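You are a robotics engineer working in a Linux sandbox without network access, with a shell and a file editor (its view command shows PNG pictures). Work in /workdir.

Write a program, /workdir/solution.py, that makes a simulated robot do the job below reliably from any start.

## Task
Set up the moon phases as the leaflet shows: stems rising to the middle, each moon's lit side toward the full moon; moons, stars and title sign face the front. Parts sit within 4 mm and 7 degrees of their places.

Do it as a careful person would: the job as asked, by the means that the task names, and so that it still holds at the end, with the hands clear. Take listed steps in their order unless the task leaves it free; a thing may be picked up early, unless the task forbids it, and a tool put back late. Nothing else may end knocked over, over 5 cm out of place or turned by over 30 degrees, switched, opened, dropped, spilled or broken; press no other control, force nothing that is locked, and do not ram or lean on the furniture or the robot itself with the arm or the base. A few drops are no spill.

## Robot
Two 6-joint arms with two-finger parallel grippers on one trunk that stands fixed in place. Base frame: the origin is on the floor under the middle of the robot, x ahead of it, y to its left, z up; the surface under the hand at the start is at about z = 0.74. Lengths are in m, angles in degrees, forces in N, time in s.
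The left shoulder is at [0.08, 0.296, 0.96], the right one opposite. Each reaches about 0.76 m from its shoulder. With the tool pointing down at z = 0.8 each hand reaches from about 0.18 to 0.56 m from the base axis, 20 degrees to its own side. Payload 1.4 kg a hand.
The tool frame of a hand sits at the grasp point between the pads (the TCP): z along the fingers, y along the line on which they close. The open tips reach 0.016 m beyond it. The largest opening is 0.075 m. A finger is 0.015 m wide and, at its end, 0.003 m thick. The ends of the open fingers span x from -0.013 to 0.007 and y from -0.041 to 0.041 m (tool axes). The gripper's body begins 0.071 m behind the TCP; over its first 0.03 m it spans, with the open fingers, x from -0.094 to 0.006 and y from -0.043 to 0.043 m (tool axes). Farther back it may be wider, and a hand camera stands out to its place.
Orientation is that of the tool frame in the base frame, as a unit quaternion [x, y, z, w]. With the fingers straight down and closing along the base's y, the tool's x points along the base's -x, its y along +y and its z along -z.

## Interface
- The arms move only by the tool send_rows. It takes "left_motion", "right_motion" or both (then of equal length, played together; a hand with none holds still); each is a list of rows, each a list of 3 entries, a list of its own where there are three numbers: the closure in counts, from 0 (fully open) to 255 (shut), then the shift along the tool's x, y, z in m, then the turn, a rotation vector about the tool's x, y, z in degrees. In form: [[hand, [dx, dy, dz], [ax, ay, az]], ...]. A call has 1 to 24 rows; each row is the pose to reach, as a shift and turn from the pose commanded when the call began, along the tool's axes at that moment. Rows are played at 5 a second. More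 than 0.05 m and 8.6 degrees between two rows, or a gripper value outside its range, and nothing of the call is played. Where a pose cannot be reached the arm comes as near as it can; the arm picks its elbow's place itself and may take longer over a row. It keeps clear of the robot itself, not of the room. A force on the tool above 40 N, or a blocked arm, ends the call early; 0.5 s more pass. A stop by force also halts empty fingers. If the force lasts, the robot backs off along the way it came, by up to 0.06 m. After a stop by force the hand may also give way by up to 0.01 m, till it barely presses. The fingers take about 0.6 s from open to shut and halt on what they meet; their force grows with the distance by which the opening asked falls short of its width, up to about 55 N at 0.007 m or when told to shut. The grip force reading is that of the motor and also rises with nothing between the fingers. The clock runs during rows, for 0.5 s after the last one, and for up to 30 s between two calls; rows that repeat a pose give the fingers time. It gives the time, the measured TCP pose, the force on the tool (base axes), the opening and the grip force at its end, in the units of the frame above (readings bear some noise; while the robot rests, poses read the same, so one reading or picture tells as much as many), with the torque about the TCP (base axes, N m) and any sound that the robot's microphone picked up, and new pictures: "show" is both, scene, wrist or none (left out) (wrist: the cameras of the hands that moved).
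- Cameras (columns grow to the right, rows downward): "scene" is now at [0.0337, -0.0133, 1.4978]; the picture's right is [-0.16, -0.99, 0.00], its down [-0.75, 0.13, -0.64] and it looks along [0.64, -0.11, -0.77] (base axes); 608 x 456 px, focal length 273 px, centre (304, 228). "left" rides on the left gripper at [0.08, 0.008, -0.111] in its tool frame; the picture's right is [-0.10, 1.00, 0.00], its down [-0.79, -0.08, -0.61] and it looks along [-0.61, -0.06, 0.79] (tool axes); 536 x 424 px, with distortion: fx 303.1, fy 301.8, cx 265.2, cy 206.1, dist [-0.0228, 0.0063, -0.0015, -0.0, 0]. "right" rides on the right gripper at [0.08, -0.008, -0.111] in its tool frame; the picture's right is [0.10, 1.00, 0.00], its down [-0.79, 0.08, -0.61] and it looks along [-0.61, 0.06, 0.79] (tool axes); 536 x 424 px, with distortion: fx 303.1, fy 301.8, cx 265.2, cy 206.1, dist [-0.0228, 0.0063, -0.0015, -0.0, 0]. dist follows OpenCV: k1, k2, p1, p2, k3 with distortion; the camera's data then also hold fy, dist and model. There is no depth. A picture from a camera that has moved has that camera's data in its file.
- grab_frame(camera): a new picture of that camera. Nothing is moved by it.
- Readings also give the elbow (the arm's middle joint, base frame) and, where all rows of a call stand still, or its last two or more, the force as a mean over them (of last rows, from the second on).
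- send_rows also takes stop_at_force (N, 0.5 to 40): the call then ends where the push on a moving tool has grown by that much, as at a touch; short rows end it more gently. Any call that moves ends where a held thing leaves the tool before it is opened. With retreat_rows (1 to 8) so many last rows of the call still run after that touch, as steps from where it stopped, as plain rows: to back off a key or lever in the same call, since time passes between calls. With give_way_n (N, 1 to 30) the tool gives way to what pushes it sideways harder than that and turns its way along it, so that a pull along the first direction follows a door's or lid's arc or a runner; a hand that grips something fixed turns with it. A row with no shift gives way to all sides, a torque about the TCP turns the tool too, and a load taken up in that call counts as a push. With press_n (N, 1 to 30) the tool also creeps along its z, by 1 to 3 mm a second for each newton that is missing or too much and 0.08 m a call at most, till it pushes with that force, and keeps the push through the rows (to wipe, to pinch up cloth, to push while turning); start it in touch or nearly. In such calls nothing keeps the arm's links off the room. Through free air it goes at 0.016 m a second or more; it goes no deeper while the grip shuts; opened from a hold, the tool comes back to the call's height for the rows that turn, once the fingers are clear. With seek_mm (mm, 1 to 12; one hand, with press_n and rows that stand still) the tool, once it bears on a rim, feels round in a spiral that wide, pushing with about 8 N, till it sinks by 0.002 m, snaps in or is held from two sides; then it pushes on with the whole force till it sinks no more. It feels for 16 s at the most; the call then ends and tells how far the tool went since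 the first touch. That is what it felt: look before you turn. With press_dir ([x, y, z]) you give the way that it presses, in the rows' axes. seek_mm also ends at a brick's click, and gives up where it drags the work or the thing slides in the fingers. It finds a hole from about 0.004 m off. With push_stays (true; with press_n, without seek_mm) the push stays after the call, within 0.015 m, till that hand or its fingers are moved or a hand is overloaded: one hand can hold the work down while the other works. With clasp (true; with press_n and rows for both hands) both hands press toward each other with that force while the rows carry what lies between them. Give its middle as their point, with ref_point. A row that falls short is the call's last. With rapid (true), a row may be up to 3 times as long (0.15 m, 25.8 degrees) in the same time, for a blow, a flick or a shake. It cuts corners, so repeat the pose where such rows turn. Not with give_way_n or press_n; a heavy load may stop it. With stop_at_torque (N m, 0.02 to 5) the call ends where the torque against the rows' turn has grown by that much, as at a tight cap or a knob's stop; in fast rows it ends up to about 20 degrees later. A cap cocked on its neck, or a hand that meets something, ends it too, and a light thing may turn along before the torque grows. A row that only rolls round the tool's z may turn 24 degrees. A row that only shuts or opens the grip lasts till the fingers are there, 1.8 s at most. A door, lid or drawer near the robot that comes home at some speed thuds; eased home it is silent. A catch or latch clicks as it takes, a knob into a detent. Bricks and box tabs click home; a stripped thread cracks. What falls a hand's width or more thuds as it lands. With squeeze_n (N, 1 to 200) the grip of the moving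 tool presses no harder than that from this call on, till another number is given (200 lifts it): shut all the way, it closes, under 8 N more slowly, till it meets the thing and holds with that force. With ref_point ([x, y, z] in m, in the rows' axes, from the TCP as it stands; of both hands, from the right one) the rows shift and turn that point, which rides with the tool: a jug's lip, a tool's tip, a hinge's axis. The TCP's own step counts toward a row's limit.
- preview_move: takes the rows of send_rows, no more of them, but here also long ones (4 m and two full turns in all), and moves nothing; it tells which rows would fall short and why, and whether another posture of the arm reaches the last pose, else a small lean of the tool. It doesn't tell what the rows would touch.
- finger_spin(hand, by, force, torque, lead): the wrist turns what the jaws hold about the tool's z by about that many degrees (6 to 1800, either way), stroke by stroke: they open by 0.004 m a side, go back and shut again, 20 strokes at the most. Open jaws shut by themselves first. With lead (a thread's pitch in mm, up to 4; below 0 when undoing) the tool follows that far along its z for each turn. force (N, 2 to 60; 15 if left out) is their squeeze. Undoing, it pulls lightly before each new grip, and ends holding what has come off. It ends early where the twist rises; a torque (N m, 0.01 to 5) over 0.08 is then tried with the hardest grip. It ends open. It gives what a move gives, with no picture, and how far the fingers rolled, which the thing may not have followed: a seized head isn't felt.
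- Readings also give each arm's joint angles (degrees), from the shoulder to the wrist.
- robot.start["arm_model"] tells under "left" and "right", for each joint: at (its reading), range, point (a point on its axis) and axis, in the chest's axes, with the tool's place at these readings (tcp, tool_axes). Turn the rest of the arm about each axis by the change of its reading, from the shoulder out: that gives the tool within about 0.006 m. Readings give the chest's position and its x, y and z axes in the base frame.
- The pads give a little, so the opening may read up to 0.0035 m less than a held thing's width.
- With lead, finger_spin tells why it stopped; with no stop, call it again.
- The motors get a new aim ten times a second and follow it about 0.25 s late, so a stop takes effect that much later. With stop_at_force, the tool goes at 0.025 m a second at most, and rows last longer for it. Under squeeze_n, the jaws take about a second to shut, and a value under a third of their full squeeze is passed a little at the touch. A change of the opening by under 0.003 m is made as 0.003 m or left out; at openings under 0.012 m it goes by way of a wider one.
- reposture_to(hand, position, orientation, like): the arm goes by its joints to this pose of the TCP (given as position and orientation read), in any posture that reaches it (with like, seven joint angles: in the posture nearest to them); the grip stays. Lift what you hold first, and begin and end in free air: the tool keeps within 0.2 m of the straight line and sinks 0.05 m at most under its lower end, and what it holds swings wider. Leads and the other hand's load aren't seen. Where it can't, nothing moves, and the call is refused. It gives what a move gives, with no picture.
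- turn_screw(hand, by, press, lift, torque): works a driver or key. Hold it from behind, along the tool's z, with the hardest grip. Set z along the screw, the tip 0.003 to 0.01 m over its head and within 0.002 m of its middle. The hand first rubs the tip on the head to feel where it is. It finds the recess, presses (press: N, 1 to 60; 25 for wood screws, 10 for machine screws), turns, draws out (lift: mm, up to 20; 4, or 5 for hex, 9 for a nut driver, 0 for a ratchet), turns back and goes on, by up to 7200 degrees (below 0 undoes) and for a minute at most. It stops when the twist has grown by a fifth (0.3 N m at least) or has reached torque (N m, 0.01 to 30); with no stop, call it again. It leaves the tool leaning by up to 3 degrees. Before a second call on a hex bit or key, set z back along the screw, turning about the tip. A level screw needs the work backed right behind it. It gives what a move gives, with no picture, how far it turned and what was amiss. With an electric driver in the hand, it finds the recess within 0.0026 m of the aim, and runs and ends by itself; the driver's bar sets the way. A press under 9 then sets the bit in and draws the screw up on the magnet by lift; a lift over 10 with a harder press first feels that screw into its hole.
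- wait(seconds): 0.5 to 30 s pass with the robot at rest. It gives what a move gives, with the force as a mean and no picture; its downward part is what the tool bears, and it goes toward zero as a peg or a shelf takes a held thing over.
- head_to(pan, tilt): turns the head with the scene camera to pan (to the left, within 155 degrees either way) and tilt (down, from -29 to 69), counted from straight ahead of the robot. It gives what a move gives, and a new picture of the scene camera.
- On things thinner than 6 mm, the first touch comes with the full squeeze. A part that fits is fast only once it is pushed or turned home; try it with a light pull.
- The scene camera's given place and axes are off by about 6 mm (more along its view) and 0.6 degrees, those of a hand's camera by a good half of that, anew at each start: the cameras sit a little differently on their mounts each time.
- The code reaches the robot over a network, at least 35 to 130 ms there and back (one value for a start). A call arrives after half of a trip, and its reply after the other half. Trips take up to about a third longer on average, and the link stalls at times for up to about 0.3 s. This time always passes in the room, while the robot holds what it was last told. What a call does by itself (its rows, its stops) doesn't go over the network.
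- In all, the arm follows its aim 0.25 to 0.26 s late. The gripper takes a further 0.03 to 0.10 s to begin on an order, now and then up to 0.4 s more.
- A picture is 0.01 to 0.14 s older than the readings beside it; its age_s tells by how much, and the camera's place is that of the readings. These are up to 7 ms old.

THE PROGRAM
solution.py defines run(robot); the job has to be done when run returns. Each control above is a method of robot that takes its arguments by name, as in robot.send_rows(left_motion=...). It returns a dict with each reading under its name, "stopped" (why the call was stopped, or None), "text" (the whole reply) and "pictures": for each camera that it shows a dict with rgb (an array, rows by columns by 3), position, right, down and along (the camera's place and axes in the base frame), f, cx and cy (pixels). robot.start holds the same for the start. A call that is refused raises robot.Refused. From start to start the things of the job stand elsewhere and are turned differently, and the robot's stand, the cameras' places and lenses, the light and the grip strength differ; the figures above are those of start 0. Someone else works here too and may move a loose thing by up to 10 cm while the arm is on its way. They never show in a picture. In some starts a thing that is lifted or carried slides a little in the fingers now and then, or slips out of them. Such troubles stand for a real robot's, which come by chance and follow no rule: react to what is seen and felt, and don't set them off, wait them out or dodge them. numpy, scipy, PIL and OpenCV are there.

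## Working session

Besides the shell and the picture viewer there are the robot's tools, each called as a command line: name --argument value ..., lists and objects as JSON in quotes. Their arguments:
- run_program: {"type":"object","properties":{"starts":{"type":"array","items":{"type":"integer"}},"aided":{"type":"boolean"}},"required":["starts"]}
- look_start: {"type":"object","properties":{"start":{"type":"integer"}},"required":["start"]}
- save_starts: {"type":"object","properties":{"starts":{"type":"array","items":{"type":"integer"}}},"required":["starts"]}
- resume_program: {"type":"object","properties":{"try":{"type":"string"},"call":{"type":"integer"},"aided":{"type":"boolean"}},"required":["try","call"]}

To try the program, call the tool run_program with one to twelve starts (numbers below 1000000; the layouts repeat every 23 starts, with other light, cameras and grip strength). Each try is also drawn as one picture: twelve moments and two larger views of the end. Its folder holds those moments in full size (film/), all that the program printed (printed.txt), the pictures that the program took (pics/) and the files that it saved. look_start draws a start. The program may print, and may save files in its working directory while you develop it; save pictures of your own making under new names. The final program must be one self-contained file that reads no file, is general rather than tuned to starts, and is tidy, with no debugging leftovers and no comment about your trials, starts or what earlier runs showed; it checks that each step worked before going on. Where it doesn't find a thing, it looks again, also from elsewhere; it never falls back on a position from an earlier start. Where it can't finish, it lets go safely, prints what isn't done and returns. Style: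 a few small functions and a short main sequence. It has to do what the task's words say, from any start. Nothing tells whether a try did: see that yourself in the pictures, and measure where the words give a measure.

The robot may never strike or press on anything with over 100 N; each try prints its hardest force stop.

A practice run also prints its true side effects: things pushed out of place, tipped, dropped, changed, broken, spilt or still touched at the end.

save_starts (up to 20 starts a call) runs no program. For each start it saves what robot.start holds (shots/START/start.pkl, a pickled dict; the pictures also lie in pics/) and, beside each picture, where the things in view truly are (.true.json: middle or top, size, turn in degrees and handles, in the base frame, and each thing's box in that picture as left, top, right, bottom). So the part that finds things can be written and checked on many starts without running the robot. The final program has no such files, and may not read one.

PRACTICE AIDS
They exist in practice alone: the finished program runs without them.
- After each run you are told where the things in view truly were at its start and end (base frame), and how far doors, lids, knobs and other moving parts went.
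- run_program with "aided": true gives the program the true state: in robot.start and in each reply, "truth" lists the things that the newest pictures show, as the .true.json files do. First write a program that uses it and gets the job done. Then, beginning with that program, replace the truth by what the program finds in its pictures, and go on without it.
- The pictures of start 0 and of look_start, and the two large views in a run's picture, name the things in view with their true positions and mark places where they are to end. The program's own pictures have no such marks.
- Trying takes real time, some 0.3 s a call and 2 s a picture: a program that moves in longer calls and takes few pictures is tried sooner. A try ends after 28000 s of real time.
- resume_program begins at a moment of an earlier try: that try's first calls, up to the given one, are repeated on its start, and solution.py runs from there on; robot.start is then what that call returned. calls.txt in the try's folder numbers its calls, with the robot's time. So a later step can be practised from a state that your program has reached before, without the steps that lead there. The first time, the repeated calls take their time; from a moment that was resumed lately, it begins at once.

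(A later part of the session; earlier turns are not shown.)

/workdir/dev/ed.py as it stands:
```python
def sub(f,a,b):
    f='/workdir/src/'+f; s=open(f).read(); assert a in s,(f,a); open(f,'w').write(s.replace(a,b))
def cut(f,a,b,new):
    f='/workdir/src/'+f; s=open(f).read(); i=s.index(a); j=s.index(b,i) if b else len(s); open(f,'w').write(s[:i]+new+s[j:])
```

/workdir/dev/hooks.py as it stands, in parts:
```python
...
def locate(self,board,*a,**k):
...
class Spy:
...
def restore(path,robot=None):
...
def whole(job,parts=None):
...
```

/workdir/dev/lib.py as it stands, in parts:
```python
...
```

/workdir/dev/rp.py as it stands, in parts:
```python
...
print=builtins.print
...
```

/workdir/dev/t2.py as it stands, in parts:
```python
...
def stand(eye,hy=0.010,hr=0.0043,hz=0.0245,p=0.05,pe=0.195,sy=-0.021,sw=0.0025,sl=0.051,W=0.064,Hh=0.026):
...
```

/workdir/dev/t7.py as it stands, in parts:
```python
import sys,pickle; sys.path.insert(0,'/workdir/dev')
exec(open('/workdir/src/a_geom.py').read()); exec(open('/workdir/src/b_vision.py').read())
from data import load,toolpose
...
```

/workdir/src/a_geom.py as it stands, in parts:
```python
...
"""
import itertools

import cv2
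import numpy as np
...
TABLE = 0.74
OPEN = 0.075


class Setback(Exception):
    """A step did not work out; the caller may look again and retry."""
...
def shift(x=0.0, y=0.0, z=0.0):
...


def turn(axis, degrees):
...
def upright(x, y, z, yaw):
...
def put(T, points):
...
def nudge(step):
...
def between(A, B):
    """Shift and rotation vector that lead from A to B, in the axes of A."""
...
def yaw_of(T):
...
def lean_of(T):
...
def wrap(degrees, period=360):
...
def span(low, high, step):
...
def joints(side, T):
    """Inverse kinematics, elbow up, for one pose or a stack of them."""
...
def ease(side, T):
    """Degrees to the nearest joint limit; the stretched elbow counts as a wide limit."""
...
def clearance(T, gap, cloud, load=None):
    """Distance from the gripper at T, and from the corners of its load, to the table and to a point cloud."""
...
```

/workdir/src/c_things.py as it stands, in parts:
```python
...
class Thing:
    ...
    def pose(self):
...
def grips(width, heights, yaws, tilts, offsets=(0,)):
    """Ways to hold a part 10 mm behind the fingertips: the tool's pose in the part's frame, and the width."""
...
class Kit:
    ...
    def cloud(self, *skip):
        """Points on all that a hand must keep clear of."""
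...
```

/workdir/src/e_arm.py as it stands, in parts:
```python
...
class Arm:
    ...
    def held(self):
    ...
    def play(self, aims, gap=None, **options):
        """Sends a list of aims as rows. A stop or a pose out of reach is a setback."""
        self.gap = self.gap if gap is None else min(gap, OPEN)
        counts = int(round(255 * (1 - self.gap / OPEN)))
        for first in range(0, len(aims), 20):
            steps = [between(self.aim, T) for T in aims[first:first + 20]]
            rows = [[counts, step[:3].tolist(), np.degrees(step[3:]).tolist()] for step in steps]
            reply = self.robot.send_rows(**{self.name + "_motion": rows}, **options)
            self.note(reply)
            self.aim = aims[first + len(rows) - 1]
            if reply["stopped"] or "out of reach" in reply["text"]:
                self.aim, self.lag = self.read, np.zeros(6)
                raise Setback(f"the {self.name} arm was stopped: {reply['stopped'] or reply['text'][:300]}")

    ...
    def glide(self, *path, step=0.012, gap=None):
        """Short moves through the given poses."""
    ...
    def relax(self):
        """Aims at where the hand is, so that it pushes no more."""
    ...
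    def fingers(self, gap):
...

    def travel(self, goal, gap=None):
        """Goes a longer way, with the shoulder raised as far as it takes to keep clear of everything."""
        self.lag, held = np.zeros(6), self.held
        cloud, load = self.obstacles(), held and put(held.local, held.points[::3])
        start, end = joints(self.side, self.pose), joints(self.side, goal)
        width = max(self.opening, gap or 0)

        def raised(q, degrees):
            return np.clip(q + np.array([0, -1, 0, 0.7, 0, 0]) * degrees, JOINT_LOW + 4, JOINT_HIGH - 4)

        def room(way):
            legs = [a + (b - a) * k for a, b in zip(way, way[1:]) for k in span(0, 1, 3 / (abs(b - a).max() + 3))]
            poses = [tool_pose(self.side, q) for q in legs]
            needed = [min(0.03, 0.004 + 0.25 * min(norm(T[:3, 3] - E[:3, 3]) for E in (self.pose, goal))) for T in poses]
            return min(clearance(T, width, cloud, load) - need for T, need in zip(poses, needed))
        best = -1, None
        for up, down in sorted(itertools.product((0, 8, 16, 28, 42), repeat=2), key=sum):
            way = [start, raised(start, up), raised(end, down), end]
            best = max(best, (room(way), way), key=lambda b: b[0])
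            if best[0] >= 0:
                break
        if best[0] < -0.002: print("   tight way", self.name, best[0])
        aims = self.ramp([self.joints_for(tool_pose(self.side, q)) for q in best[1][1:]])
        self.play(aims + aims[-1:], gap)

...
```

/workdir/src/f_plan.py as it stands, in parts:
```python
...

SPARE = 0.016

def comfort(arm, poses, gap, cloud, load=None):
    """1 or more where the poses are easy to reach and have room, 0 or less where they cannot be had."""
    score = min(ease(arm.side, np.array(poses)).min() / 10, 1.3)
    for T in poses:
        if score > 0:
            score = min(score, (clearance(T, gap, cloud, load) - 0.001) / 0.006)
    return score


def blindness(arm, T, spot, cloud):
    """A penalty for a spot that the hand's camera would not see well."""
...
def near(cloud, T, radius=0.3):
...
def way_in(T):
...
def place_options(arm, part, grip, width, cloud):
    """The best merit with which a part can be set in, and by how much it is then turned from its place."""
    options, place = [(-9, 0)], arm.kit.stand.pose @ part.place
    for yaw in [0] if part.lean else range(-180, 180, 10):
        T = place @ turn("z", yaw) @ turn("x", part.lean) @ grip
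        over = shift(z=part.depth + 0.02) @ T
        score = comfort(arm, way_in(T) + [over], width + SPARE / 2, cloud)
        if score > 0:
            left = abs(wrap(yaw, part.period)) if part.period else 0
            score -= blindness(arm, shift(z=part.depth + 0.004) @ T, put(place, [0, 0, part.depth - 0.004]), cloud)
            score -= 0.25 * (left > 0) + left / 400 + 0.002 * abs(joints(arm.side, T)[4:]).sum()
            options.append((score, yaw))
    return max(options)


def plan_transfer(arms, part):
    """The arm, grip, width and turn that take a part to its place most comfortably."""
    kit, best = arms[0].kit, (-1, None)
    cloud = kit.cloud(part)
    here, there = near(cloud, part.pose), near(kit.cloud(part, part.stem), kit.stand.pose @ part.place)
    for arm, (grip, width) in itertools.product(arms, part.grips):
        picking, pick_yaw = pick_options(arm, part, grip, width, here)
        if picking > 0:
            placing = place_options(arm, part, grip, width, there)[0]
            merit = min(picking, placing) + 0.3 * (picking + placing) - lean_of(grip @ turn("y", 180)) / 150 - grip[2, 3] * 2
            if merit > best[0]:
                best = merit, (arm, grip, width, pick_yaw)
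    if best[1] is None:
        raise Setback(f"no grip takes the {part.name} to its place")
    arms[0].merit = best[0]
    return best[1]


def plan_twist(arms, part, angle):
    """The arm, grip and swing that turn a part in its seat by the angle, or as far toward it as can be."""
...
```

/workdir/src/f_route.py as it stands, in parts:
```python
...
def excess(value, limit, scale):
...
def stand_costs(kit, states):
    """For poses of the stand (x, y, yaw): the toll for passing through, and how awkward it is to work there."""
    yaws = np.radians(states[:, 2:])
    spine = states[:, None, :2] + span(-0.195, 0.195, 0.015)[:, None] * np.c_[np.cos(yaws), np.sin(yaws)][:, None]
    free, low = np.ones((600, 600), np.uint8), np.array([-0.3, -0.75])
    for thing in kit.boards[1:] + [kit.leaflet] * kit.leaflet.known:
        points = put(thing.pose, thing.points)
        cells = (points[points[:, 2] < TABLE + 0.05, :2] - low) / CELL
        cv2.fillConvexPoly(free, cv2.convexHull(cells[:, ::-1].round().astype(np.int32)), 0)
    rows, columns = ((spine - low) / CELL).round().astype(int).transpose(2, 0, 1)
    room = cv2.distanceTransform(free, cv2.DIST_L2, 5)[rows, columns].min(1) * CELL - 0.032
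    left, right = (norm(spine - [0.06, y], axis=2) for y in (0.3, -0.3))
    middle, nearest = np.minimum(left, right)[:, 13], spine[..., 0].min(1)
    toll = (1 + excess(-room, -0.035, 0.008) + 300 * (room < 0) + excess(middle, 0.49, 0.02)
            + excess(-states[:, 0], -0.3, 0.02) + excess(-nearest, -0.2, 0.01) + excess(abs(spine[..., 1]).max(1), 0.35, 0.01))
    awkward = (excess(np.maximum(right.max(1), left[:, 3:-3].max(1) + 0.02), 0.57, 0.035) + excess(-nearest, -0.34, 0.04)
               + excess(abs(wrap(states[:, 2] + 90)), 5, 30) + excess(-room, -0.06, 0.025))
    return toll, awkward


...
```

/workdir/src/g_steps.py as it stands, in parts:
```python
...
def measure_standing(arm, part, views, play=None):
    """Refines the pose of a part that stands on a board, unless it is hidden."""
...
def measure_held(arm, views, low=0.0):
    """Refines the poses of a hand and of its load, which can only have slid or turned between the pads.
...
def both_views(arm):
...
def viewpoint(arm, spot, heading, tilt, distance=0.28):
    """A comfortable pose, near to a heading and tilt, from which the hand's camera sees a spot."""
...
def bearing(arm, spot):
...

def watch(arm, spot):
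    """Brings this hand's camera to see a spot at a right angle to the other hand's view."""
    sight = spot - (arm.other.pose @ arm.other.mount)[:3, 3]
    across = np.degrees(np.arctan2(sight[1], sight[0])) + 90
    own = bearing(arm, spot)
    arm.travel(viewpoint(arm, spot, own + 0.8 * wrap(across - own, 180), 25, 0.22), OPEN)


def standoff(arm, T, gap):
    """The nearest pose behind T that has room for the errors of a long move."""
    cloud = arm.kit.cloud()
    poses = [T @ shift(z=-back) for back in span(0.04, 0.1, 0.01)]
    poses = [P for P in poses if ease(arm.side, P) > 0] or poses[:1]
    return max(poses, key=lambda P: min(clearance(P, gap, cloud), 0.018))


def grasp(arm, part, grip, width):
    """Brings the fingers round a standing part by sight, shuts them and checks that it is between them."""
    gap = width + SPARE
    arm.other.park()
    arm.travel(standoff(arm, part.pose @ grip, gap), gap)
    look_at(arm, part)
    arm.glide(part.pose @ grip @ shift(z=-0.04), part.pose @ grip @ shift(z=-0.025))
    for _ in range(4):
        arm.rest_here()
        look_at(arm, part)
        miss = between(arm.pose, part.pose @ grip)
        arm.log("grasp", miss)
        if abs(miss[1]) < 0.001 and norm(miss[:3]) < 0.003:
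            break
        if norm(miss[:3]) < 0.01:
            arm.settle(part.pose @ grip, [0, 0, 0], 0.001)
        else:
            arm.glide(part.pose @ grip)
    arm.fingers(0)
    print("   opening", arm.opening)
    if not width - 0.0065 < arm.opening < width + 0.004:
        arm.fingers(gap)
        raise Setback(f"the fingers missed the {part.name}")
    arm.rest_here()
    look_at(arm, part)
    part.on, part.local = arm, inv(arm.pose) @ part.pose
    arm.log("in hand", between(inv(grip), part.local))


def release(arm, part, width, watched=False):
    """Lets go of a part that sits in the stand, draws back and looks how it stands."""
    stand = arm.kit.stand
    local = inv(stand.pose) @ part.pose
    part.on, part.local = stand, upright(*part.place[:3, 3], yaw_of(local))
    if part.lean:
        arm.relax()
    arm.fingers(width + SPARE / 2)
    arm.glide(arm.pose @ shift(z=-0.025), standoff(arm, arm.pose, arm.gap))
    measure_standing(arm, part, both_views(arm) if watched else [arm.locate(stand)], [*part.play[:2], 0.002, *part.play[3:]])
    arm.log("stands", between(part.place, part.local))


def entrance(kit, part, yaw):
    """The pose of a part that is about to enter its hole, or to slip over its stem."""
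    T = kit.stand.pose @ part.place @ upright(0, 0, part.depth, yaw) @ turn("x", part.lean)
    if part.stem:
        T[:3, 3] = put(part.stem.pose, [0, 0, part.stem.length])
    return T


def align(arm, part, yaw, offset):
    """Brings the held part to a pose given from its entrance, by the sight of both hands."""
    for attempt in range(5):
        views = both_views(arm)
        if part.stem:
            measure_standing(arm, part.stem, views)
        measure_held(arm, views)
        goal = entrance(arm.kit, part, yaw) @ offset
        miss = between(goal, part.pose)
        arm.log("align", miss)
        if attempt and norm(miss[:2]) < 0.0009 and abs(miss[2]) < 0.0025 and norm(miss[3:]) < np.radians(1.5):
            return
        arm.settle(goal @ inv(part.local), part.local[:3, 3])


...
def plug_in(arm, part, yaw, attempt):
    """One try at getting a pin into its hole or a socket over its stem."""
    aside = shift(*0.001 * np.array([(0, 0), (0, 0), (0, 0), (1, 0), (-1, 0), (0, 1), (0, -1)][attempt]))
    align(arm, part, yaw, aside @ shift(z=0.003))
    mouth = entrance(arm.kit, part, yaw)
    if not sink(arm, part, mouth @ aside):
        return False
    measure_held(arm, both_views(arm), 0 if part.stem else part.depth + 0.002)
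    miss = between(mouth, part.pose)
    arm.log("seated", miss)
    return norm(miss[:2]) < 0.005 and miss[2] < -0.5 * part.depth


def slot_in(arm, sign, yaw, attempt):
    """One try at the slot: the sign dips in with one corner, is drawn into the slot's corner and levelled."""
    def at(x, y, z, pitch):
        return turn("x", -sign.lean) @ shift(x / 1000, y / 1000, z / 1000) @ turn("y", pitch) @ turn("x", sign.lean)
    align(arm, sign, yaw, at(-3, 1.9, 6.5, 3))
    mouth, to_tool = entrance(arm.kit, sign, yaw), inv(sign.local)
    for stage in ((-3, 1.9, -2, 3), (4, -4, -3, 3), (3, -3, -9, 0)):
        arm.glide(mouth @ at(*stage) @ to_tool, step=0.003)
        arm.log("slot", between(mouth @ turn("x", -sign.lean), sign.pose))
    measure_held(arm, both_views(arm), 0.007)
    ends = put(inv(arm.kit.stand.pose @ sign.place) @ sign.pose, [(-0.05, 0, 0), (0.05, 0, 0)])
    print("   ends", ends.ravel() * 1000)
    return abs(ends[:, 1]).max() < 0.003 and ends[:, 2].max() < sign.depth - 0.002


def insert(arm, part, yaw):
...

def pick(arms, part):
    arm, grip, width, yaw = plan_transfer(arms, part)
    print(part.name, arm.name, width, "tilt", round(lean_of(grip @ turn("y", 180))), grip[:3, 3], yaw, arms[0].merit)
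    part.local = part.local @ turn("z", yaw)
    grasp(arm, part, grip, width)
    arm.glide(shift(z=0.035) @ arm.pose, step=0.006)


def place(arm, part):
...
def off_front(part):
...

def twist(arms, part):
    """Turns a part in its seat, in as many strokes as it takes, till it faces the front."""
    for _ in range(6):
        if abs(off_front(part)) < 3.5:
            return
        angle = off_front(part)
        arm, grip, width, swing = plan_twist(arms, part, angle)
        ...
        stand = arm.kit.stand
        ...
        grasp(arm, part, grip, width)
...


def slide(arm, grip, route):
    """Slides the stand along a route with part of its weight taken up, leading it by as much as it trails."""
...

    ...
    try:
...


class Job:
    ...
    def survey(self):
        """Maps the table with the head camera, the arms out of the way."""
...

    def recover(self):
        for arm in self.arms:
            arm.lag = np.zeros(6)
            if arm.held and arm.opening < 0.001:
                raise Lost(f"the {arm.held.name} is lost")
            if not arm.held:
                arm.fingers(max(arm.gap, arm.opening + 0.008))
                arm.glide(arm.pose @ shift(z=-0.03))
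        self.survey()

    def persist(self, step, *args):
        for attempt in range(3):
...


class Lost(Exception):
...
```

```bash
cd /workdir; cat dev/t13.py dev/truth.py; python - <<'E'
import sys; sys.path.insert(0,'dev')
from ed import *
sub('f_plan.py','SPARE = 0.016','SPARE = 0.008')
sub('f_plan.py','(clearance(T, gap, cloud, load) - 0.001) / 0.006','(clearance(T, gap, cloud, load) + 0.002) / 0.011')
sub('f_plan.py','width + SPARE / 2','width + SPARE')
sub('f_plan.py','over = shift(z=part.depth + 0.02) @ T','over = shift(z=part.depth + 0.015) @ T')
sub('g_steps.py','''    gap = width + SPARE
''','''    cloud = arm.kit.cloud(part, part.stem)
    gap = width + SPARE * (2 if clearance(part.pose @ grip, width + 2 * SPARE, cloud) > 0.003 else 1.25)
''')
sub('g_steps.py','arm.fingers(width + SPARE / 2)','arm.fingers(width + SPARE)')
sub('g_steps.py','''    part.on, part.local = arm, inv(arm.pose) @ part.pose
    arm.log("in hand", between(inv(grip), part.local))
''','''    offset = between(arm.pose, part.pose @ grip)
    arm.log("in hand", offset)
    part.on, part.local = arm, nudge(offset * [1, 0, 1, 0, 1, 0]) @ inv(grip)
''')
E
```

```text
exec(open('/workdir/dev/lib.py').read())
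exec(open('/workdir/dev/hooks.py').read())
import time,types
def fake(st):
    o=pickle.load(open(f'/workdir/shots/{st}/start.pkl','rb')); r=types.SimpleNamespace(start=o); j=Job(r)
    map_table(j.kit,Shot(o['pictures']['scene']))
    f=sorted(glob.glob(f'/workdir/runs/01[2-9]_start{st}/dbg/end.pkl'))
    if f and st!=10:
        old=restore(f[-1]).kit
        for a,b in zip(old.boards+[old.leaflet],j.kit.boards+[j.kit.leaflet]): b.local=a.local; b.points=a.points
    return j
def px(P): return np.c_[(0.6-P[:,1])/0.003,(0.8-P[:,0])/0.003].astype(np.int32)
def outline(im,T,size,col,w=1):
    P=put(T,np.array([(-1,-1,0),(1,-1,0),(1,1,0),(-1,1,0)])*np.array(size)/2); cv2.polylines(im,[px(P)],True,col,w)
if __name__=='__main__':
  ims=[]
  for st in map(int,sys.argv[1:]):
    j=fake(st); k=j.kit; t0=time.time(); route,gain=stand_route(k); im=np.zeros((226,400,3),np.uint8)
    for T in route[::3]: outline(im,T,k.stand.size,(70,70,70))
    for b in k.boards: outline(im,b.pose,b.size,(255,255,255))
    outline(im,route[-1],k.stand.size,(0,255,0))
    if k.leaflet.known:
        for u in px(put(k.leaflet.pose,k.leaflet.points)): cv2.circle(im,tuple(u),1,(0,0,255))
    e=route[-1]; txt=f'{st}: n {len(route)} gain {gain:.1f} end {e[:2,3]} {yaw_of(e):.0f} awk {stand_costs(k,np.array([[*e[:2,3],yaw_of(e)]]))[1]} t {time.time()-t0:.1f}'
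    while len(route)>2:
        try: a,g,c=plan_slide(j.arms,route)
        except Setback as x: txt+=' FAIL'; break
        txt+=f' | {a.name[0]} {c} x{g[0,3]:.2f} l{g[2,1]:.1f} t{lean_of(g@turn("y",180)):.0f}'
        if c<2: break
        route=route[c-1:]
    print(txt); cv2.putText(im,str(st),(3,14),0,0.5,(0,255,255),1); ims.append(im)
  cv2.imwrite('/workdir/v/a.png',mont(ims,4,1))
import json,numpy as np
def things(s):
    T={}
    for c in ['scene','left','right']:
        for t in json.load(open(f'/workdir/shots/{s}/pics/000_{c}.true.json'))['things']: T[(t['name'],tuple(t['centre']))]=t
    return list(T.values())
```

```bash
cd /workdir; cat > dev/t18.py <<'E'
exec(open('/workdir/dev/rp.py').read())
j=restore('/workdir/runs/022_start2/dbg/c752.pkl'); k=j.kit; L,R=j.arms
for a in j.arms: a.error*=0
for b in k.boards[1:]+[k.leaflet]: b.local=shift(2)@b.local
star=k.stars[0]; cres=k.moons[5]; cl=k.moons[6]
print(cres.place[0,3],star.place[0,3])
for yaw in (-100,-90,-80):
  for x in (0.30,0.33,0.36,0.39):
    row=[]
    for y in (-0.04,-0.02,0,0.02):
        k.stand.local=upright(x,y,TABLE,yaw)
        c=near(k.cloud(star),k.stand.pose@star.place)
        s=max((place_options(R,star,g,w,c)+(round(lean_of(g@turn('y',180))),)) for g,w in star.grips if abs(g[0,0]*1)>0 and g[1,1]>0)
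        c=near(k.cloud(cres,cres.stem,cl),k.stand.pose@cres.place)
        m=max((place_options(L,cres,g,w,c)+(round(lean_of(g@turn('y',180))),)) for g,w in cres.grips[::2] if g[1,1]>0 or w>0.02)
        row.append('%5.2f %4d t%2d /%5.2f t%2d'%(s+m[::2]))
    print(yaw,x,' | '.join(row),flush=True)
E
cd /tmp; time python /workdir/dev/t18.py; cd /workdir; for s in 0 9 2 20; do grep "^route" runs/022_start$s/dbg/log.txt | tail -1; done
```

```text
0.15 -0.195
-100 0.3 -0.15  150 t15 / 0.27 t20 | -0.26  150 t20 / 0.46 t20 | -0.38  100 t35 / 0.46 t20 | -0.48  110 t35 / 0.47 t10
-100 0.33  0.03   90 t40 / 0.25 t30 | -0.10  100 t40 / 0.27 t30 | -0.20  100 t45 / 0.57 t20 | -0.33  110 t40 / 0.70 t20
-100 0.36 -0.06   90 t45 / 0.34 t30 | -0.09  100 t40 / 0.63 t30 | -0.28  100 t50 / 0.69 t30 | -0.54  110 t45 / 0.69 t30
-100 0.39 -0.08  100 t40 / 0.68 t40 | -0.25  100 t45 / 0.68 t40 | -0.35  100 t55 / 0.70 t30 | -0.59  110 t50 / 0.70 t30
-90 0.3  0.04 -150 t15 / 0.18 t30 | -0.19 -160 t20 / 0.28 t20 | -0.24  150 t20 / 0.48 t20 | -0.74  160 t25 / 0.67 t20
-90 0.33 -0.07   90 t25 / 0.23 t30 | -0.17  100 t25 / 0.51 t30 | -0.27  100 t35 / 0.66 t30 | -0.30  110 t35 / 0.66 t30
-90 0.36  0.10   80 t40 / 0.49 t40 |  0.05   90 t40 / 0.65 t40 | -0.07  100 t40 / 0.65 t40 | -0.23  100 t45 / 0.67 t30
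-90 0.39  0.07   90 t40 / 0.64 t50 | -0.01   90 t45 / 0.65 t50 | -0.14  100 t40 / 0.66 t40 | -0.25  100 t50 / 0.66 t40
-80 0.3  0.29 -150 t10 / 0.16 t35 | -0.07  150 t15 / 0.34 t30 | -0.24  150 t20 / 0.57 t30 | -0.24  150 t20 / 0.63 t30
-80 0.33  0.01 -150 t15 / 0.29 t40 | -0.17  150 t15 / 0.46 t40 | -0.25  150 t20 / 0.62 t40 | -0.77  160 t25 / 0.64 t30
-80 0.36  0.05   80 t25 / 0.44 t50 | -0.04   90 t25 / 0.61 t50 | -0.23  110 t40 / 0.61 t50 | -0.24  110 t40 / 0.63 t40
-80 0.39  0.20   80 t40 / 0.45 t50 |  0.20   80 t40 / 0.45 t50 |  0.08   90 t40 / 0.62 t50 | -0.05  100 t40 / 0.63 t50
route 3 0.24200644069285104 [0.41 0.02] -69.19329156715179 [0.41 0.05] -64.19329156715179
route 1 0.0 [0.34 0.  ] -89.35204877307746 [0.34 0.  ] -89.35204877307746
route 2 0.5405192241140959 [ 0.4  -0.01] -61.96713220650134 [ 0.4  -0.01] -66.96713220650133
route 2 0.09583209895731351 [0.35 0.01] -84.27804773833071 [ 0.35 -0.01] -89.27804773833071
real	0m22.664s
user	0m22.356s
sys	0m0.043s
```

```bash
cd /workdir; python - <<'E'
import sys; sys.path.insert(0,'dev')
from ed import *
sub('f_route.py','''excess(np.maximum(right.max(1), left[:, 3:-3].max(1) + 0.02), 0.57, 0.035) + excess(-nearest, -0.34, 0.04)
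               + excess(abs(wrap(states[:, 2] + 90)), 5, 30)''','''excess(np.maximum(right.max(1), left[:, 3:-3].max(1) - 0.005), 0.565, 0.035) + excess(-nearest, -0.35, 0.04)
               + excess(abs(wrap(states[:, 2] + 86)), 5, 30)''')
cut('f_plan.py','    options, place = [(-9, 0)]','def plan_transfer','''    options, place = [], arm.kit.stand.pose @ part.place
    for yaw in [0] if part.lean else range(-180, 180, 10):
        T = place @ turn("z", yaw) @ turn("x", part.lean) @ grip
        over = shift(z=part.depth + 0.015) @ T
        score = comfort(arm, way_in(T) + [over], width + SPARE, cloud)
        if score > 0:
            left = abs(wrap(yaw, part.period)) if part.period else 0
            hidden = blindness(arm, shift(z=part.depth + 0.004) @ T, put(place, [0, 0, part.depth - 0.004]), cloud)
            score -= min(hidden, 1) + 0.25 * (left > 0) + left / 400 + 0.002 * abs(joints(arm.side, T)[4:]).sum()
        else:
            score = -3 + min(ease(arm.side, np.array([T, over])).min() / 10, clearance(T, width + SPARE, cloud) / 0.005, 0)
        options.append((score, yaw))
    return max(options)


''')
sub('f_plan.py','kit, best = arms[0].kit, (-1, None)','kit, best = arms[0].kit, (-3, None)')
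cut('g_steps.py','def watch','def standoff','''def watch(arm, spot, aside=0):
    """Brings this hand's camera to see a spot at about a right angle to the other hand's view."""
    sight = spot - (arm.other.pose @ arm.other.mount)[:3, 3]
    across = np.degrees(np.arctan2(sight[1], sight[0])) + 90
    own = bearing(arm, spot)
    arm.travel(viewpoint(arm, spot, own + 0.8 * wrap(across - own, 180) + aside, 25, 0.22), OPEN)


''')
sub('g_steps.py','''        if part.stem:
            measure_standing(arm, part.stem, views)
        measure_held(arm, views)
''','''        measure_held(arm, views)
        if part.stem:
            measure_standing(arm, part.stem, views)
''')
sub('g_steps.py','''    measure_held(arm, both_views(arm), 0 if part.stem else part.depth + 0.002)
    miss = between(mouth, part.pose)
    arm.log("seated", miss)
    return norm''','''    seen = measure_held(arm, both_views(arm), 0 if part.stem else part.depth + 0.002)
    miss = between(mouth, part.pose)
    arm.log("seated", miss)
    return seen and norm''')
cut('g_steps.py','    align(arm, sign, yaw, at(','def pick','''    align(arm, sign, yaw, at(-3, 1.5, 6.5, 3))
    mouth, to_tool = entrance(arm.kit, sign, yaw), inv(sign.local)
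    for stage in ((-3, 1.5, -4, 3), (-3, -10, -5, 3), (9, -8, -6, 3), (8, -6, -13, -1)):
        arm.glide(mouth @ at(*stage) @ to_tool, step=0.003)
        arm.log("slot", between(mouth @ turn("x", -sign.lean), sign.pose))
    seen = measure_held(arm, both_views(arm), 0.005)
    ends = put(inv(arm.kit.stand.pose @ sign.place) @ sign.pose, [(-0.05, 0, 0), (0.05, 0, 0)])
    print("   ends", ends.ravel() * 1000)
    return seen and abs(ends[:, 1]).max() < 0.003 and ends[:, 2].max() < sign.depth - 0.002


def insert(arm, part, yaw):
    mouth = entrance(arm.kit, part, yaw)
    arm.travel(mouth @ shift(z=0.02) @ inv(part.local))
    arm.locate(arm.kit.stand)
    for attempt in range(7):
        if attempt % 2 == 0:
            watch(arm.other, put(mouth, [0, 0, 0.005]), (0, -35, 35, 0)[attempt // 2])
        if (slot_in if part.lean else plug_in)(arm, part, yaw, attempt):
            return
        arm.lag = np.zeros(6)
        arm.glide(shift(z=mouth[2, 3] + 0.015 - part.pose[2, 3]) @ arm.pose, step=0.006)
    raise Setback(f"the {part.name} does not go in")


''')
sub('e_arm.py','''                raise Setback(f"the {self.name} arm was stopped: {reply['stopped'] or reply['text'][:300]}")''','''                raise Setback(f"the {self.name} arm was stopped: {reply['stopped'] or 'out of reach'}")''')
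E
cat > solution.py <<'E'
exec(open('/workdir/dev/lib.py').read()); exec(open('/workdir/dev/hooks.py').read())
def run(robot):
    job=restore('/workdir/runs/022_start2/dbg/c752.pkl',Spy(robot)); whole(job,job.kit.stars+[job.kit.sign])
E
grep -n "out of reach" -r runs/022_start2/printed.txt | head -3; cat runs/022_start2/printed.txt | head -30 | cut -c1-200
```

```text
[299/839] SETBACK no grip turns the star to the front
[299/847] SETBACK no grip turns the star to the front
[299/854] SETBACK no grip turns the star to the front
[299/861] LOST giving up
[364/1052] SETBACK the left arm was stopped: clock: 1567.8
left_position: [0.3436, -0.0141, 0.8481]
left_orientation: [0.
[364/1059] SETBACK the left arm was stopped: clock: 1589.2
left_position: [0.4016, 0.0124, 1.1819]
left_orientation: [0.3
[364/1061] LOST the right arm was stopped: clock: 1591.7
left_position: [0.402, 0.0124, 1.1872]
left_orientation: [0.328,
```

resume_program --try "022_start2" --call 752 --aided true

```text
start 2: the program ran to its end; ended at 1219 s after 86 calls; force stops 0; side effects: moon base is still touched; moon star1 is still touched; picture: runs/023_start2/film.png
truly, at the start (base frame, m): slate stand middle [0.472, -0.044, 0.753], turned -90.0 degrees; shortest stem middle [0.377, -0.386, 0.769], turned 95.0 degrees; crescent moon middle [0.409, 0.252, 0.783], turned -98.0 degrees; short stem middle [0.436, -0.326, 0.78], turned 95.0 degrees; half moon middle [0.535, 0.29, 0.783], turned 82.0 degrees; tall stem middle [0.511, -0.429, 0.791], turned 95.0 degrees; gibbous moon middle [0.359, 0.329, 0.783], turned -98.0 degrees; tallest stem middle [0.506, -0.374, 0.802], turned 95.0 degrees; full moon middle [0.478, 0.313, 0.783], turned -98.0 degrees; tall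 stem middle [0.446, -0.435, 0.791], turned 95.0 degrees; gibbous moon middle [0.467, 0.234, 0.783], turned 82.0 degrees; short stem middle [0.501, -0.32, 0.78], turned 95.0 degrees; half moon middle [0.348, 0.25, 0.783], turned 82.0 degrees; shortest stem middle [0.372, -0.332, 0.769], turned 95.0 degrees; crescent moon middle [0.42, 0.331, 0.783], turned -98.0 degrees; star pin middle [0.382, -0.441, 0.772], turned -85.0 degrees
truly, at the end (base frame, m): slate stand middle [0.267, 0.262, 0.825], turned -38.0 degrees; crescent moon middle [0.188, 0.362, 0.923], turned 124.0 degrees; short stem middle [0.361, 0.212, 0.819], turned 144.0 degrees; half moon middle [0.236, 0.329, 0.928], turned -24.0 degrees; tall stem middle [0.254, 0.301, 0.875], turned 168.0 degrees; gibbous moon middle [0.282, 0.304, 0.932], turned -38.0 degrees; tallest stem middle [0.296, 0.271, 0.87], turned 146.0 degrees; full moon middle [0.33, 0.273, 0.936], turned 146.0 degrees; tall stem middle [0.329, 0.241, 0.845], turned 147.0 degrees; gibbous moon middle [0.358, 0.242, 0.901], turned 140.0 degrees; short stem middle [0.212, 0.329, 0.881], turned -179.0 degrees; half moon middle [0.385, 0.214, 0.866], turned 149.0 degrees; crescent moon middle [0.413, 0.182, 0.831], turned -174.0 degrees; star pin middle [0.381, -0.441, 0.772], turned -85.0 degrees; star pin middle [0.24, 0.365, 1.046], turned -160.0 degrees; title sign middle [0.35, -0.09, 0.76], turned -66.0 degrees
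[27/68] SETBACK the left arm was stopped: out of reach
[28/75] SETBACK the stand is not where it was
[28/81] SETBACK the left arm was stopped: out of reach
[28/86] LOST giving up
[28/86] LOST giving up
```

```bash
cd /workdir; grep -v "stand q 0.[6-9].*\[ *-\?[0-2]\.. *-\?[0-2]\.. *-\?[0-2]\.. " runs/023_start2/dbg/log.txt | cut -c1-130
```

```text
star right 0.008 tilt 20 [-0.    0.    0.05] 0 0.16067116598719838
  [1] r stem rack q 0.86 [ 5.7 -1.3  5.6 -2.3 -0.9  0.7]
  [2] r stem rack q 0.84 [ 0.1 -0.4  0.3 -0.1  0.1 -0. ]
  [2] r grasp [ 1.5 -2.3 28.2  0.2  0.3 -0.7]
  [3] r stem rack q 0.87 [ 0.1  0.4 -0.3 -0.  -0.  -0.1]
  [3] r grasp [-1.6  0.7 -0.1 -0.1  0.   0.4]
   opening 0.0079
  [4] r stem rack q 0.86 [ 0.2 -0.7  0.1  0.1 -0.1  0.2]
  [4] r in hand [-1.9  0.  -0.4 -1.1  0.1 -0.2]
   place 80 -0.010065887892050762
  [5] r stand q 0.62 [-0.9 -2.8 -7.2  1.7  0.4 -0.6]
  [7] l stand q 0.73 [17.4 -0.7  3.2  0.8 -2.7 -0.5]
  [7] r hand [0.73 0.8  0.6 ] 84.0 [-0.  -0.1 -0.4 -0.1  0.2 -0.1]
  [7] r held [ 0.6 -0.1 -1.  -0.4 -0.6  0.1]
  [7] r align [-4.  -4.  17.  -1.  -0.1  0.3]
  [9] r hand [0.75 0.8  0.6 ] 80.0 [ 0.1  0.1  0.2  0.1 -0.1  0. ]
  [9] r held [ 0.7 -0.1 -1.1  0.1 -1.6  0. ]
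  [9] r align [ 1.1  0.5  1.4 -0.9 -1.8 -0.2]
  [11] r hand [0.81 0.73 0.61] 75.0 [-0.   0.1  0.3  0.1 -0.1  0. ]
  [11] r held [-0.1 -0.   0.2 -0.1 -0.2  0.1]
  [11] r align [ 0.5  0.3  1.1  0.  -0.2 -0. ]
  [11] r sink 0.0000 [ 0.5  0.3  4.1  0.  -0.2 -0. ]
  [11] r sink -0.0002 [ 0.7  0.2  1.4  0.  -0.2 -0. ]
  [11] r sink -0.0001 [ 0.8 -0.6 -1.   0.  -0.1 -0. ]
  [11] r sink 0.0015 [-0.6  1.1 -1.9  0.1 -0.1  0.1]
  [11] r sink 0.0008 [ 0.3 -0.1 -5.1  0.2 -0.   0. ]
  [11] r sink 0.0017 [ 0.3 -0.  -8.2  0.2 -0.1  0. ]
  [11] r sink 0.0004 [ -0.1   0.1 -13.5   0.4  -0.1   0. ]
  [11] r sink 0.0011 [ -0.5   0.2 -16.8   0.4  -0.1   0. ]
  [13] l stand q 0.82 [ 2.3 -4.1  1.3  0.1  0.4  0.1]
  [13] r hand [0.37 0.77 0.65] 56.0 [-0.  -0.  -0.1 -0.1 -0.   0. ]
  [13] r held [-0.2 -0.   0.1 -0.  -0.4 -0.1]
  [13] r seated [  1.4   0.3 -16.3   1.4  -1.9   0.3]
  [15] l stand q 0.73 [-1.6  4.  -2.6  0.3 -0.7 -0.5]
  [15] r stands [-0.1  0.   0.  -0.1 -0.1 81.3]
 twist star left 0.008 tilt 0 [-0.    0.    0.05] -81.25981762142904 69.11812766499968 -0.4111937501000026
  [16] l stand q 0.79 [ 2.6  3.7  2.2  0.6 -0.6 -0.6]
  [17] l grasp [ 2.   1.9 28.3 -0.3 -0.4 -0.1]
  [18] l grasp [-0.5 -1.   0.4  0.3 -0.4 -0.6]
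   opening 0.0079
  [19] l in hand [-0.8 -0.2  0.7  0.5 -0.2  0.6]
  [19] l swing 69.4 [-0.5  0.1  0.  -0.3 -0.1 80.9]
  [20] l stand q 0.55 [-0.6  0.1 -0.7  1.8  0.1  0.7]
  [20] l swing 1.1 [  0.1   0.5   0.5  -0.8  -2.  149.3]
  [21] l swing -0.3 [ -1.    0.3  -0.7   0.2  -0.1 150.7]
  [22] l stands [  0.    0.1   0.1   0.   -0.2 150. ]
 twist star left 0.008 tilt 40 [ 0.   -0.    0.05] 29.976046407149283 29.976046407149283 0.5696244040109918
  [23] l stand q 0.72 [-4.6 -2.9  2.3  1.8  2.1 -1.8]
  [24] l grasp [-0.6 -2.7 26.8  1.5 -0.1  1.9]
  [25] l grasp [-1.   2.  -0.5 -0.7  0.5 -0.4]
  [26] l grasp [-0.8  0.6 -0.7  0.   0.   0. ]
   opening 0.0079
  [27] l in hand [-1.2 -0.3 -0.4  0.7  0.6  1.7]
  [27] l swing 209.4 [ -0.1  -0.1   0.1   0.3  -0.9 150.6]
SETBACK the left arm was stopped: out of reach
   tight way left -0.00853044786727296
   place -110 0.20788092793234425
  [28] l stand q 0.15 [ 0.  0.  0.  0. -0. -0.]
SETBACK the stand is not where it was
   place -170 -3.2923177850081253
SETBACK the left arm was stopped: out of reach
LOST giving up
LOST giving up
```

View /workdir/runs/023_start2/film.png

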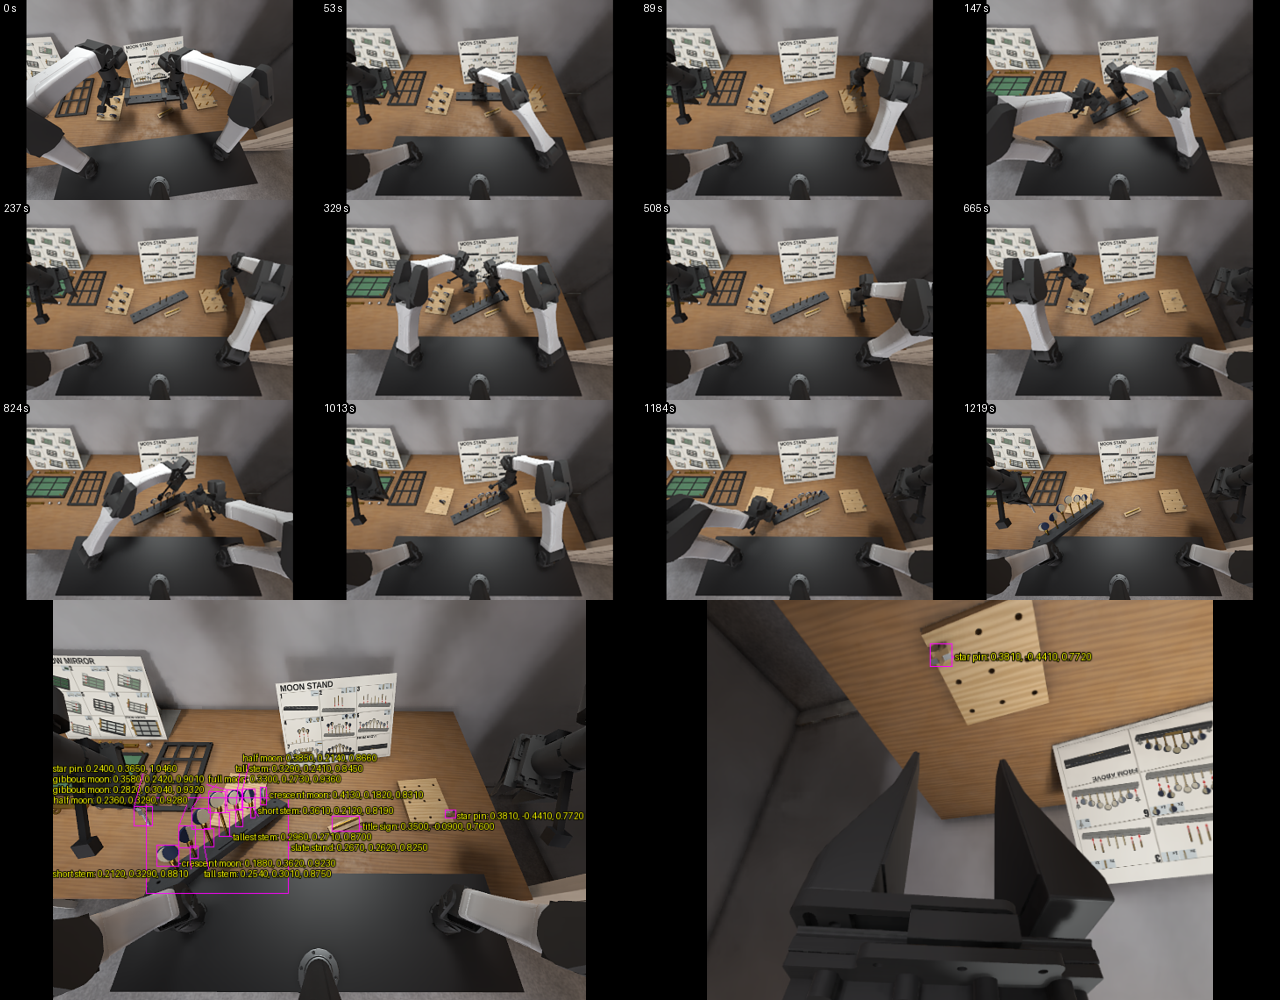

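```bash
cd /workdir; python - <<'E'
import sys; sys.path.insert(0,'dev')
from ed import *
sub('a_geom.py','import itertools\n','import itertools\nfrom contextlib import suppress\n')
cut('g_steps.py','def twist(','def slide(','''def turn_held(arm, part, swing, end):
    """Turns a gripped part in its seat by about the swing, till its yaw is the end."""
    stand = arm.kit.stand
    seat = put(stand.pose @ part.place, [0, 0, -0.003])
    for _ in range(3):
        now = yaw_of(part.pose)
        swing += wrap(end - now - swing, part.period)
        arm.log(f"swing {swing:.1f}", between(stand.pose @ part.place, part.pose))
        if abs(swing) < 1:
            return
        arm.glide(*[upright(*seat, now + a) @ inv(part.local) for a in span(0, swing, 8)[1:]])
        arm.lag[[0, 4, 5]] = (joints(arm.side, arm.read) - joints(arm.side, arm.aim))[[0, 4, 5]]
        arm.locate(stand)
        swing = 0


def twist(arms, part):
    """Turns a part in its seat, in as many strokes as it takes, till it faces the front."""
    for _ in range(6):
        angle = off_front(part)
        if abs(angle) < 3.5:
            return
        arm, grip, width, swing = plan_twist(arms, part, angle)
        print(" twist", part.name, arm.name, width, "tilt", round(lean_of(grip @ turn("y", 180))), grip[:3, 3], angle, swing, arms[0].merit)
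        end = yaw_of(part.pose) + swing
        grasp(arm, part, grip, width)
        try:
            turn_held(arm, part, swing, end)
        finally:
            release(arm, part, width)
    raise Setback(f"the {part.name} does not turn to the front")


''')
cut('g_steps.py','    def recover(self):','    def persist','''    def recover(self):
        for arm in self.arms:
            arm.retreat()
            if arm.held and arm.opening < 0.001:
                raise Lost(f"the {arm.held.name} is lost")
        self.survey()

''')
sub('e_arm.py','''    def travel(self''','''    def retreat(self):
        """Stops pushing and draws back: upward with a load, else along the opened fingers."""
        with suppress(Setback):
            self.relax()
            if self.held:
                self.glide(shift(z=0.035) @ self.pose, step=0.006)
            else:
                self.fingers(max(self.gap, self.opening + SPARE))
                self.glide(self.pose @ shift(z=-0.035))

    def travel(self''')
sub('f_plan.py','SPARE = 0.008\n\n\n','\n')
sub('a_geom.py','OPEN = 0.075\n','OPEN = 0.075\nSPARE = 0.008\n')
E
head -8 src/f_plan.py
```

```text
# ---------------------------------------------------------------- choosing grips


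def comfort(arm, poses, gap, cloud, load=None):
    """1 or more where the poses are easy to reach and have room, 0 or less where they cannot be had."""
    score = min(ease(arm.side, np.array(poses)).min() / 10, 1.3)
```

resume_program --try "022_start2" --call 752 --aided true

```text
start 2: the program ran to its end; ended at 1404 s after 208 calls; force stops 0; side effects: none; picture: runs/024_start2/film.png
truly, at the start (base frame, m): slate stand middle [0.472, -0.044, 0.753], turned -90.0 degrees; shortest stem middle [0.377, -0.386, 0.769], turned 95.0 degrees; crescent moon middle [0.409, 0.252, 0.783], turned -98.0 degrees; short stem middle [0.436, -0.326, 0.78], turned 95.0 degrees; half moon middle [0.535, 0.29, 0.783], turned 82.0 degrees; tall stem middle [0.511, -0.429, 0.791], turned 95.0 degrees; gibbous moon middle [0.359, 0.329, 0.783], turned -98.0 degrees; tallest stem middle [0.506, -0.374, 0.802], turned 95.0 degrees; full moon middle [0.478, 0.313, 0.783], turned -98.0 degrees; tall stem middle [0.446, -0.435, 0.791], turned 95.0 degrees; gibbous moon middle [0.467, 0.234, 0.783], turned 82.0 degrees; short stem middle [0.501, -0.32, 0.78], turned 95.0 degrees; half moon middle [0.348, 0.25, 0.783], turned 82.0 degrees; shortest stem middle [0.372, -0.332, 0.769], turned 95.0 degrees; crescent moon middle [0.42, 0.331, 0.783], turned -98.0 degrees; star pin middle [0.382, -0.441, 0.772], turned -85.0 degrees
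truly, at the end (base frame, m): slate stand middle [0.386, -0.013, 0.753], turned -62.0 degrees; shortest stem middle [0.466, -0.14, 0.773], turned 85.0 degrees; crescent moon middle [0.325, 0.123, 0.815], turned -63.0 degrees; short stem middle [0.442, -0.096, 0.784], turned 127.0 degrees; half moon middle [0.349, 0.077, 0.837], turned -61.0 degrees; tall stem middle [0.372, 0.036, 0.795], turned 158.0 degrees; gibbous moon middle [0.372, 0.035, 0.858], turned -62.0 degrees; tallest stem middle [0.395, -0.008, 0.806], turned 140.0 degrees; full moon middle [0.395, -0.009, 0.88], turned 118.0 degrees; tall stem middle [0.419, -0.052, 0.795], turned 137.0 degrees; gibbous moon middle [0.419, -0.052, 0.858], turned 119.0 degrees; short stem middle [0.348, 0.079, 0.784], turned 149.0 degrees; half moon middle [0.439, -0.093, 0.837], turned 120.0 degrees; shortest stem middle [0.324, 0.123, 0.773], turned 134.0 degrees; crescent moon middle [0.465, -0.138, 0.815], turned 119.0 degrees; star pin middle [0.488, -0.18, 0.776], turned -63.0 degrees
truly, parts that move: lounge door latch bolt slides from 0 (shut) to 12 (open) mm: -0 at the start, -0 to -0 on the way, -0 at the end
[59/160] SETBACK the stand is not where it was
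[72/207] CHECK ['full moon 2.6mm yaw 0 tilt 0', 'gibbous moon 2.6mm yaw 1 tilt 0', 'gibbous moon 2.7mm yaw 0 tilt 0', '
```

```bash
cd /workdir; grep -v "stand q 0.[6-9].*\[ *-\?[0-2]\.. *-\?[0-2]\.. *-\?[0-2]\.. " runs/024_start2/dbg/log.txt | sed -n '/^title/,$p' | cut -c1-420
```

```text
title sign left 0.004 tilt 10 [-0.02  0.    0.03] 0 0.8776103974590578
  [54] l slotted block q 0.88 [-12.7  -9.4  -4.   -0.   -0.1  -0.4]
  [55] l slotted block q 0.83 [-0.6 -0.2  0.4 -0.9 -0.3  0.4]
  [55] l grasp [ 2.3 -0.2 29.3  1.5  0.8 -0.3]
  [56] l slotted block q 0.79 [ 1.3  0.9  0.8  0.8  0.2 -0.2]
  [56] l grasp [-3.1  0.5 -0.  -1.2 -0.7  0.5]
  [57] l slotted block q 0.72 [ 0.5  0.5 -0.4 -2.8  0.1 -0.7]
  [57] l grasp [-0.1 -0.9  0.5  2.7 -0.2  0.9]
   opening 0.0033
  [58] l slotted block q 0.75 [-1.1 -0.9 -0.9  2.5  0.5  0.9]
  [58] l in hand [ 0.3  0.4  0.   0.  -0.7 -0. ]
   place 0 0.6170725981283535
  [59] l stand q 0.32 [ 0.  0.  0. -0.  0. -0.]
SETBACK the stand is not where it was
   place 0 0.6191577492706405
  [62] r stand q 0.70 [-11.6 -12.   -3.4  -1.9   0.1   0.4]
  [62] l hand [0.78 0.72 0.78] 115.0 [-0.  0.  0.  0.  0.  0.]
  [62] l held [-0.2  0.   0.3 -0.2  0.5 -0.6]
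  [62] l align [-2.6 -6.  14.5 -1.3 -2.8  1.6]
  [64] l hand [0.69 0.78 0.75] 114.0 [-0.1  0.1  0.1  0.  -0.   0.1]
  [64] l held [-0.5 -0.3 -0.5 -0.1  0.2  0.4]
  [64] l align [ 0.2  1.4 -0.4 -0.1  0.2 -0.3]
  [66] l hand [0.69 0.74 0.8 ] 114.0 [-0.  0.  0.  0. -0.  0.]
  [66] l held [-0.2 -0.1  0.   0.1 -0.1  0.1]
  [66] l align [ 0.3 -0.1 -0.2  0.   0.1  0.2]
  [66] l slot [-1.2  1.3  2.5 12.1  2.8 -0.1]
  [66] l slot [-0.3 -2.5  0.4 13.4  2.4  0.4]
  [66] l slot [ 1.2 -1.9 -1.2 13.3  4.3  0.1]
  [66] l slot [ 1.6 -0.5 -4.4 13.6  0.5 -0. ]
  [68] l hand [0.6  0.89 0.76] 73.0 [-0.  0.  0. -0.  0. -0.]
  [68] l held [-0.4 -0.1  0.9  0.  -0.3 -0. ]
   ends [-48.78   0.44   4.37  51.22   0.18   3.7 ]
  [70] l stands [-0.6  0.1 -1.5 -2.3 -0.1  0. ]
  [71] l stand q 0.71 [-3.1 -1.7  0.4  0.3 -0.3 -0. ]
  [72] r stand q 0.67 [-4.7 -0.8  1.7  0.   0.3  0.4]
  [72] l final 116 mm stem [-0.1  0.1 -1.1  0.1  0.3 99.9]
  [72] l final 94 mm stem [ -0.1   0.3   0.6   0.2   0.1 100.1]
  [72] l final 94 mm stem [ -0.1   0.1  -1.2  -0.1  -0.  110.1]
  [72] l final 72 mm stem [ 0.1  0.1 -1.2 -0.8 -1.  90.1]
  [72] l final 72 mm stem [ -0.   -0.1  -1.2   0.4   0.2 110. ]
  [72] l final 50 mm stem [-0.1  0.1 -0.4  0.1 -0.1 50. ]
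  [72] l final 50 mm stem [-0.  -0.2  0.2  4.  -0.2 90.3]
  [72] l final full moon [ 0.4  0.4 -1.2  0.5  0.1 -0.5]
  [72] l final gibbous moon [ 0.  -0.2 -1.6 -0.7 -0.3  1.1]
  [72] l final gibbous moon [ 0.2  0.3 -1.4  0.7  0.4 -1.3]
  [72] l final half moon [ 2.   1.5 -2.1 -0.2  1.1 -0.1]
  [72] l final half moon [ 1.1 -0.3 -1.3 -0.1  2.9  1.9]
  [72] l final crescent moon [ 1.3  0.9 -1.7 -0.3  0.9 -1.2]
  [72] l final crescent moon [-0.  -0.7 -1.1 -0.9  1.4 -1.2]
  [72] l final star [ -0.    0.    0.3  -1.3  -0.3 179.1]
  [72] l final star [ 0.   0.1  0.1  0.2  0.4 -0.1]
  [72] l final title sign [-0.5  0.1 -1.1 -3.  -0.1  0.4]
CHECK ['full moon 2.6mm yaw 0 tilt 0', 'gibbous moon 2.6mm yaw 1 tilt 0', 'gibbous moon 2.7mm yaw 0 tilt 0', 'half moon 4.8mm yaw 2 tilt 6', 'half moon 3.5mm yaw 1 tilt 4', 'crescent moon 3.1mm yaw 1 tilt 5', 'crescent moon 2.0mm yaw -1 tilt 3', 'star 390.3mm yaw -1 tilt 0', 'title sign unseen']
```

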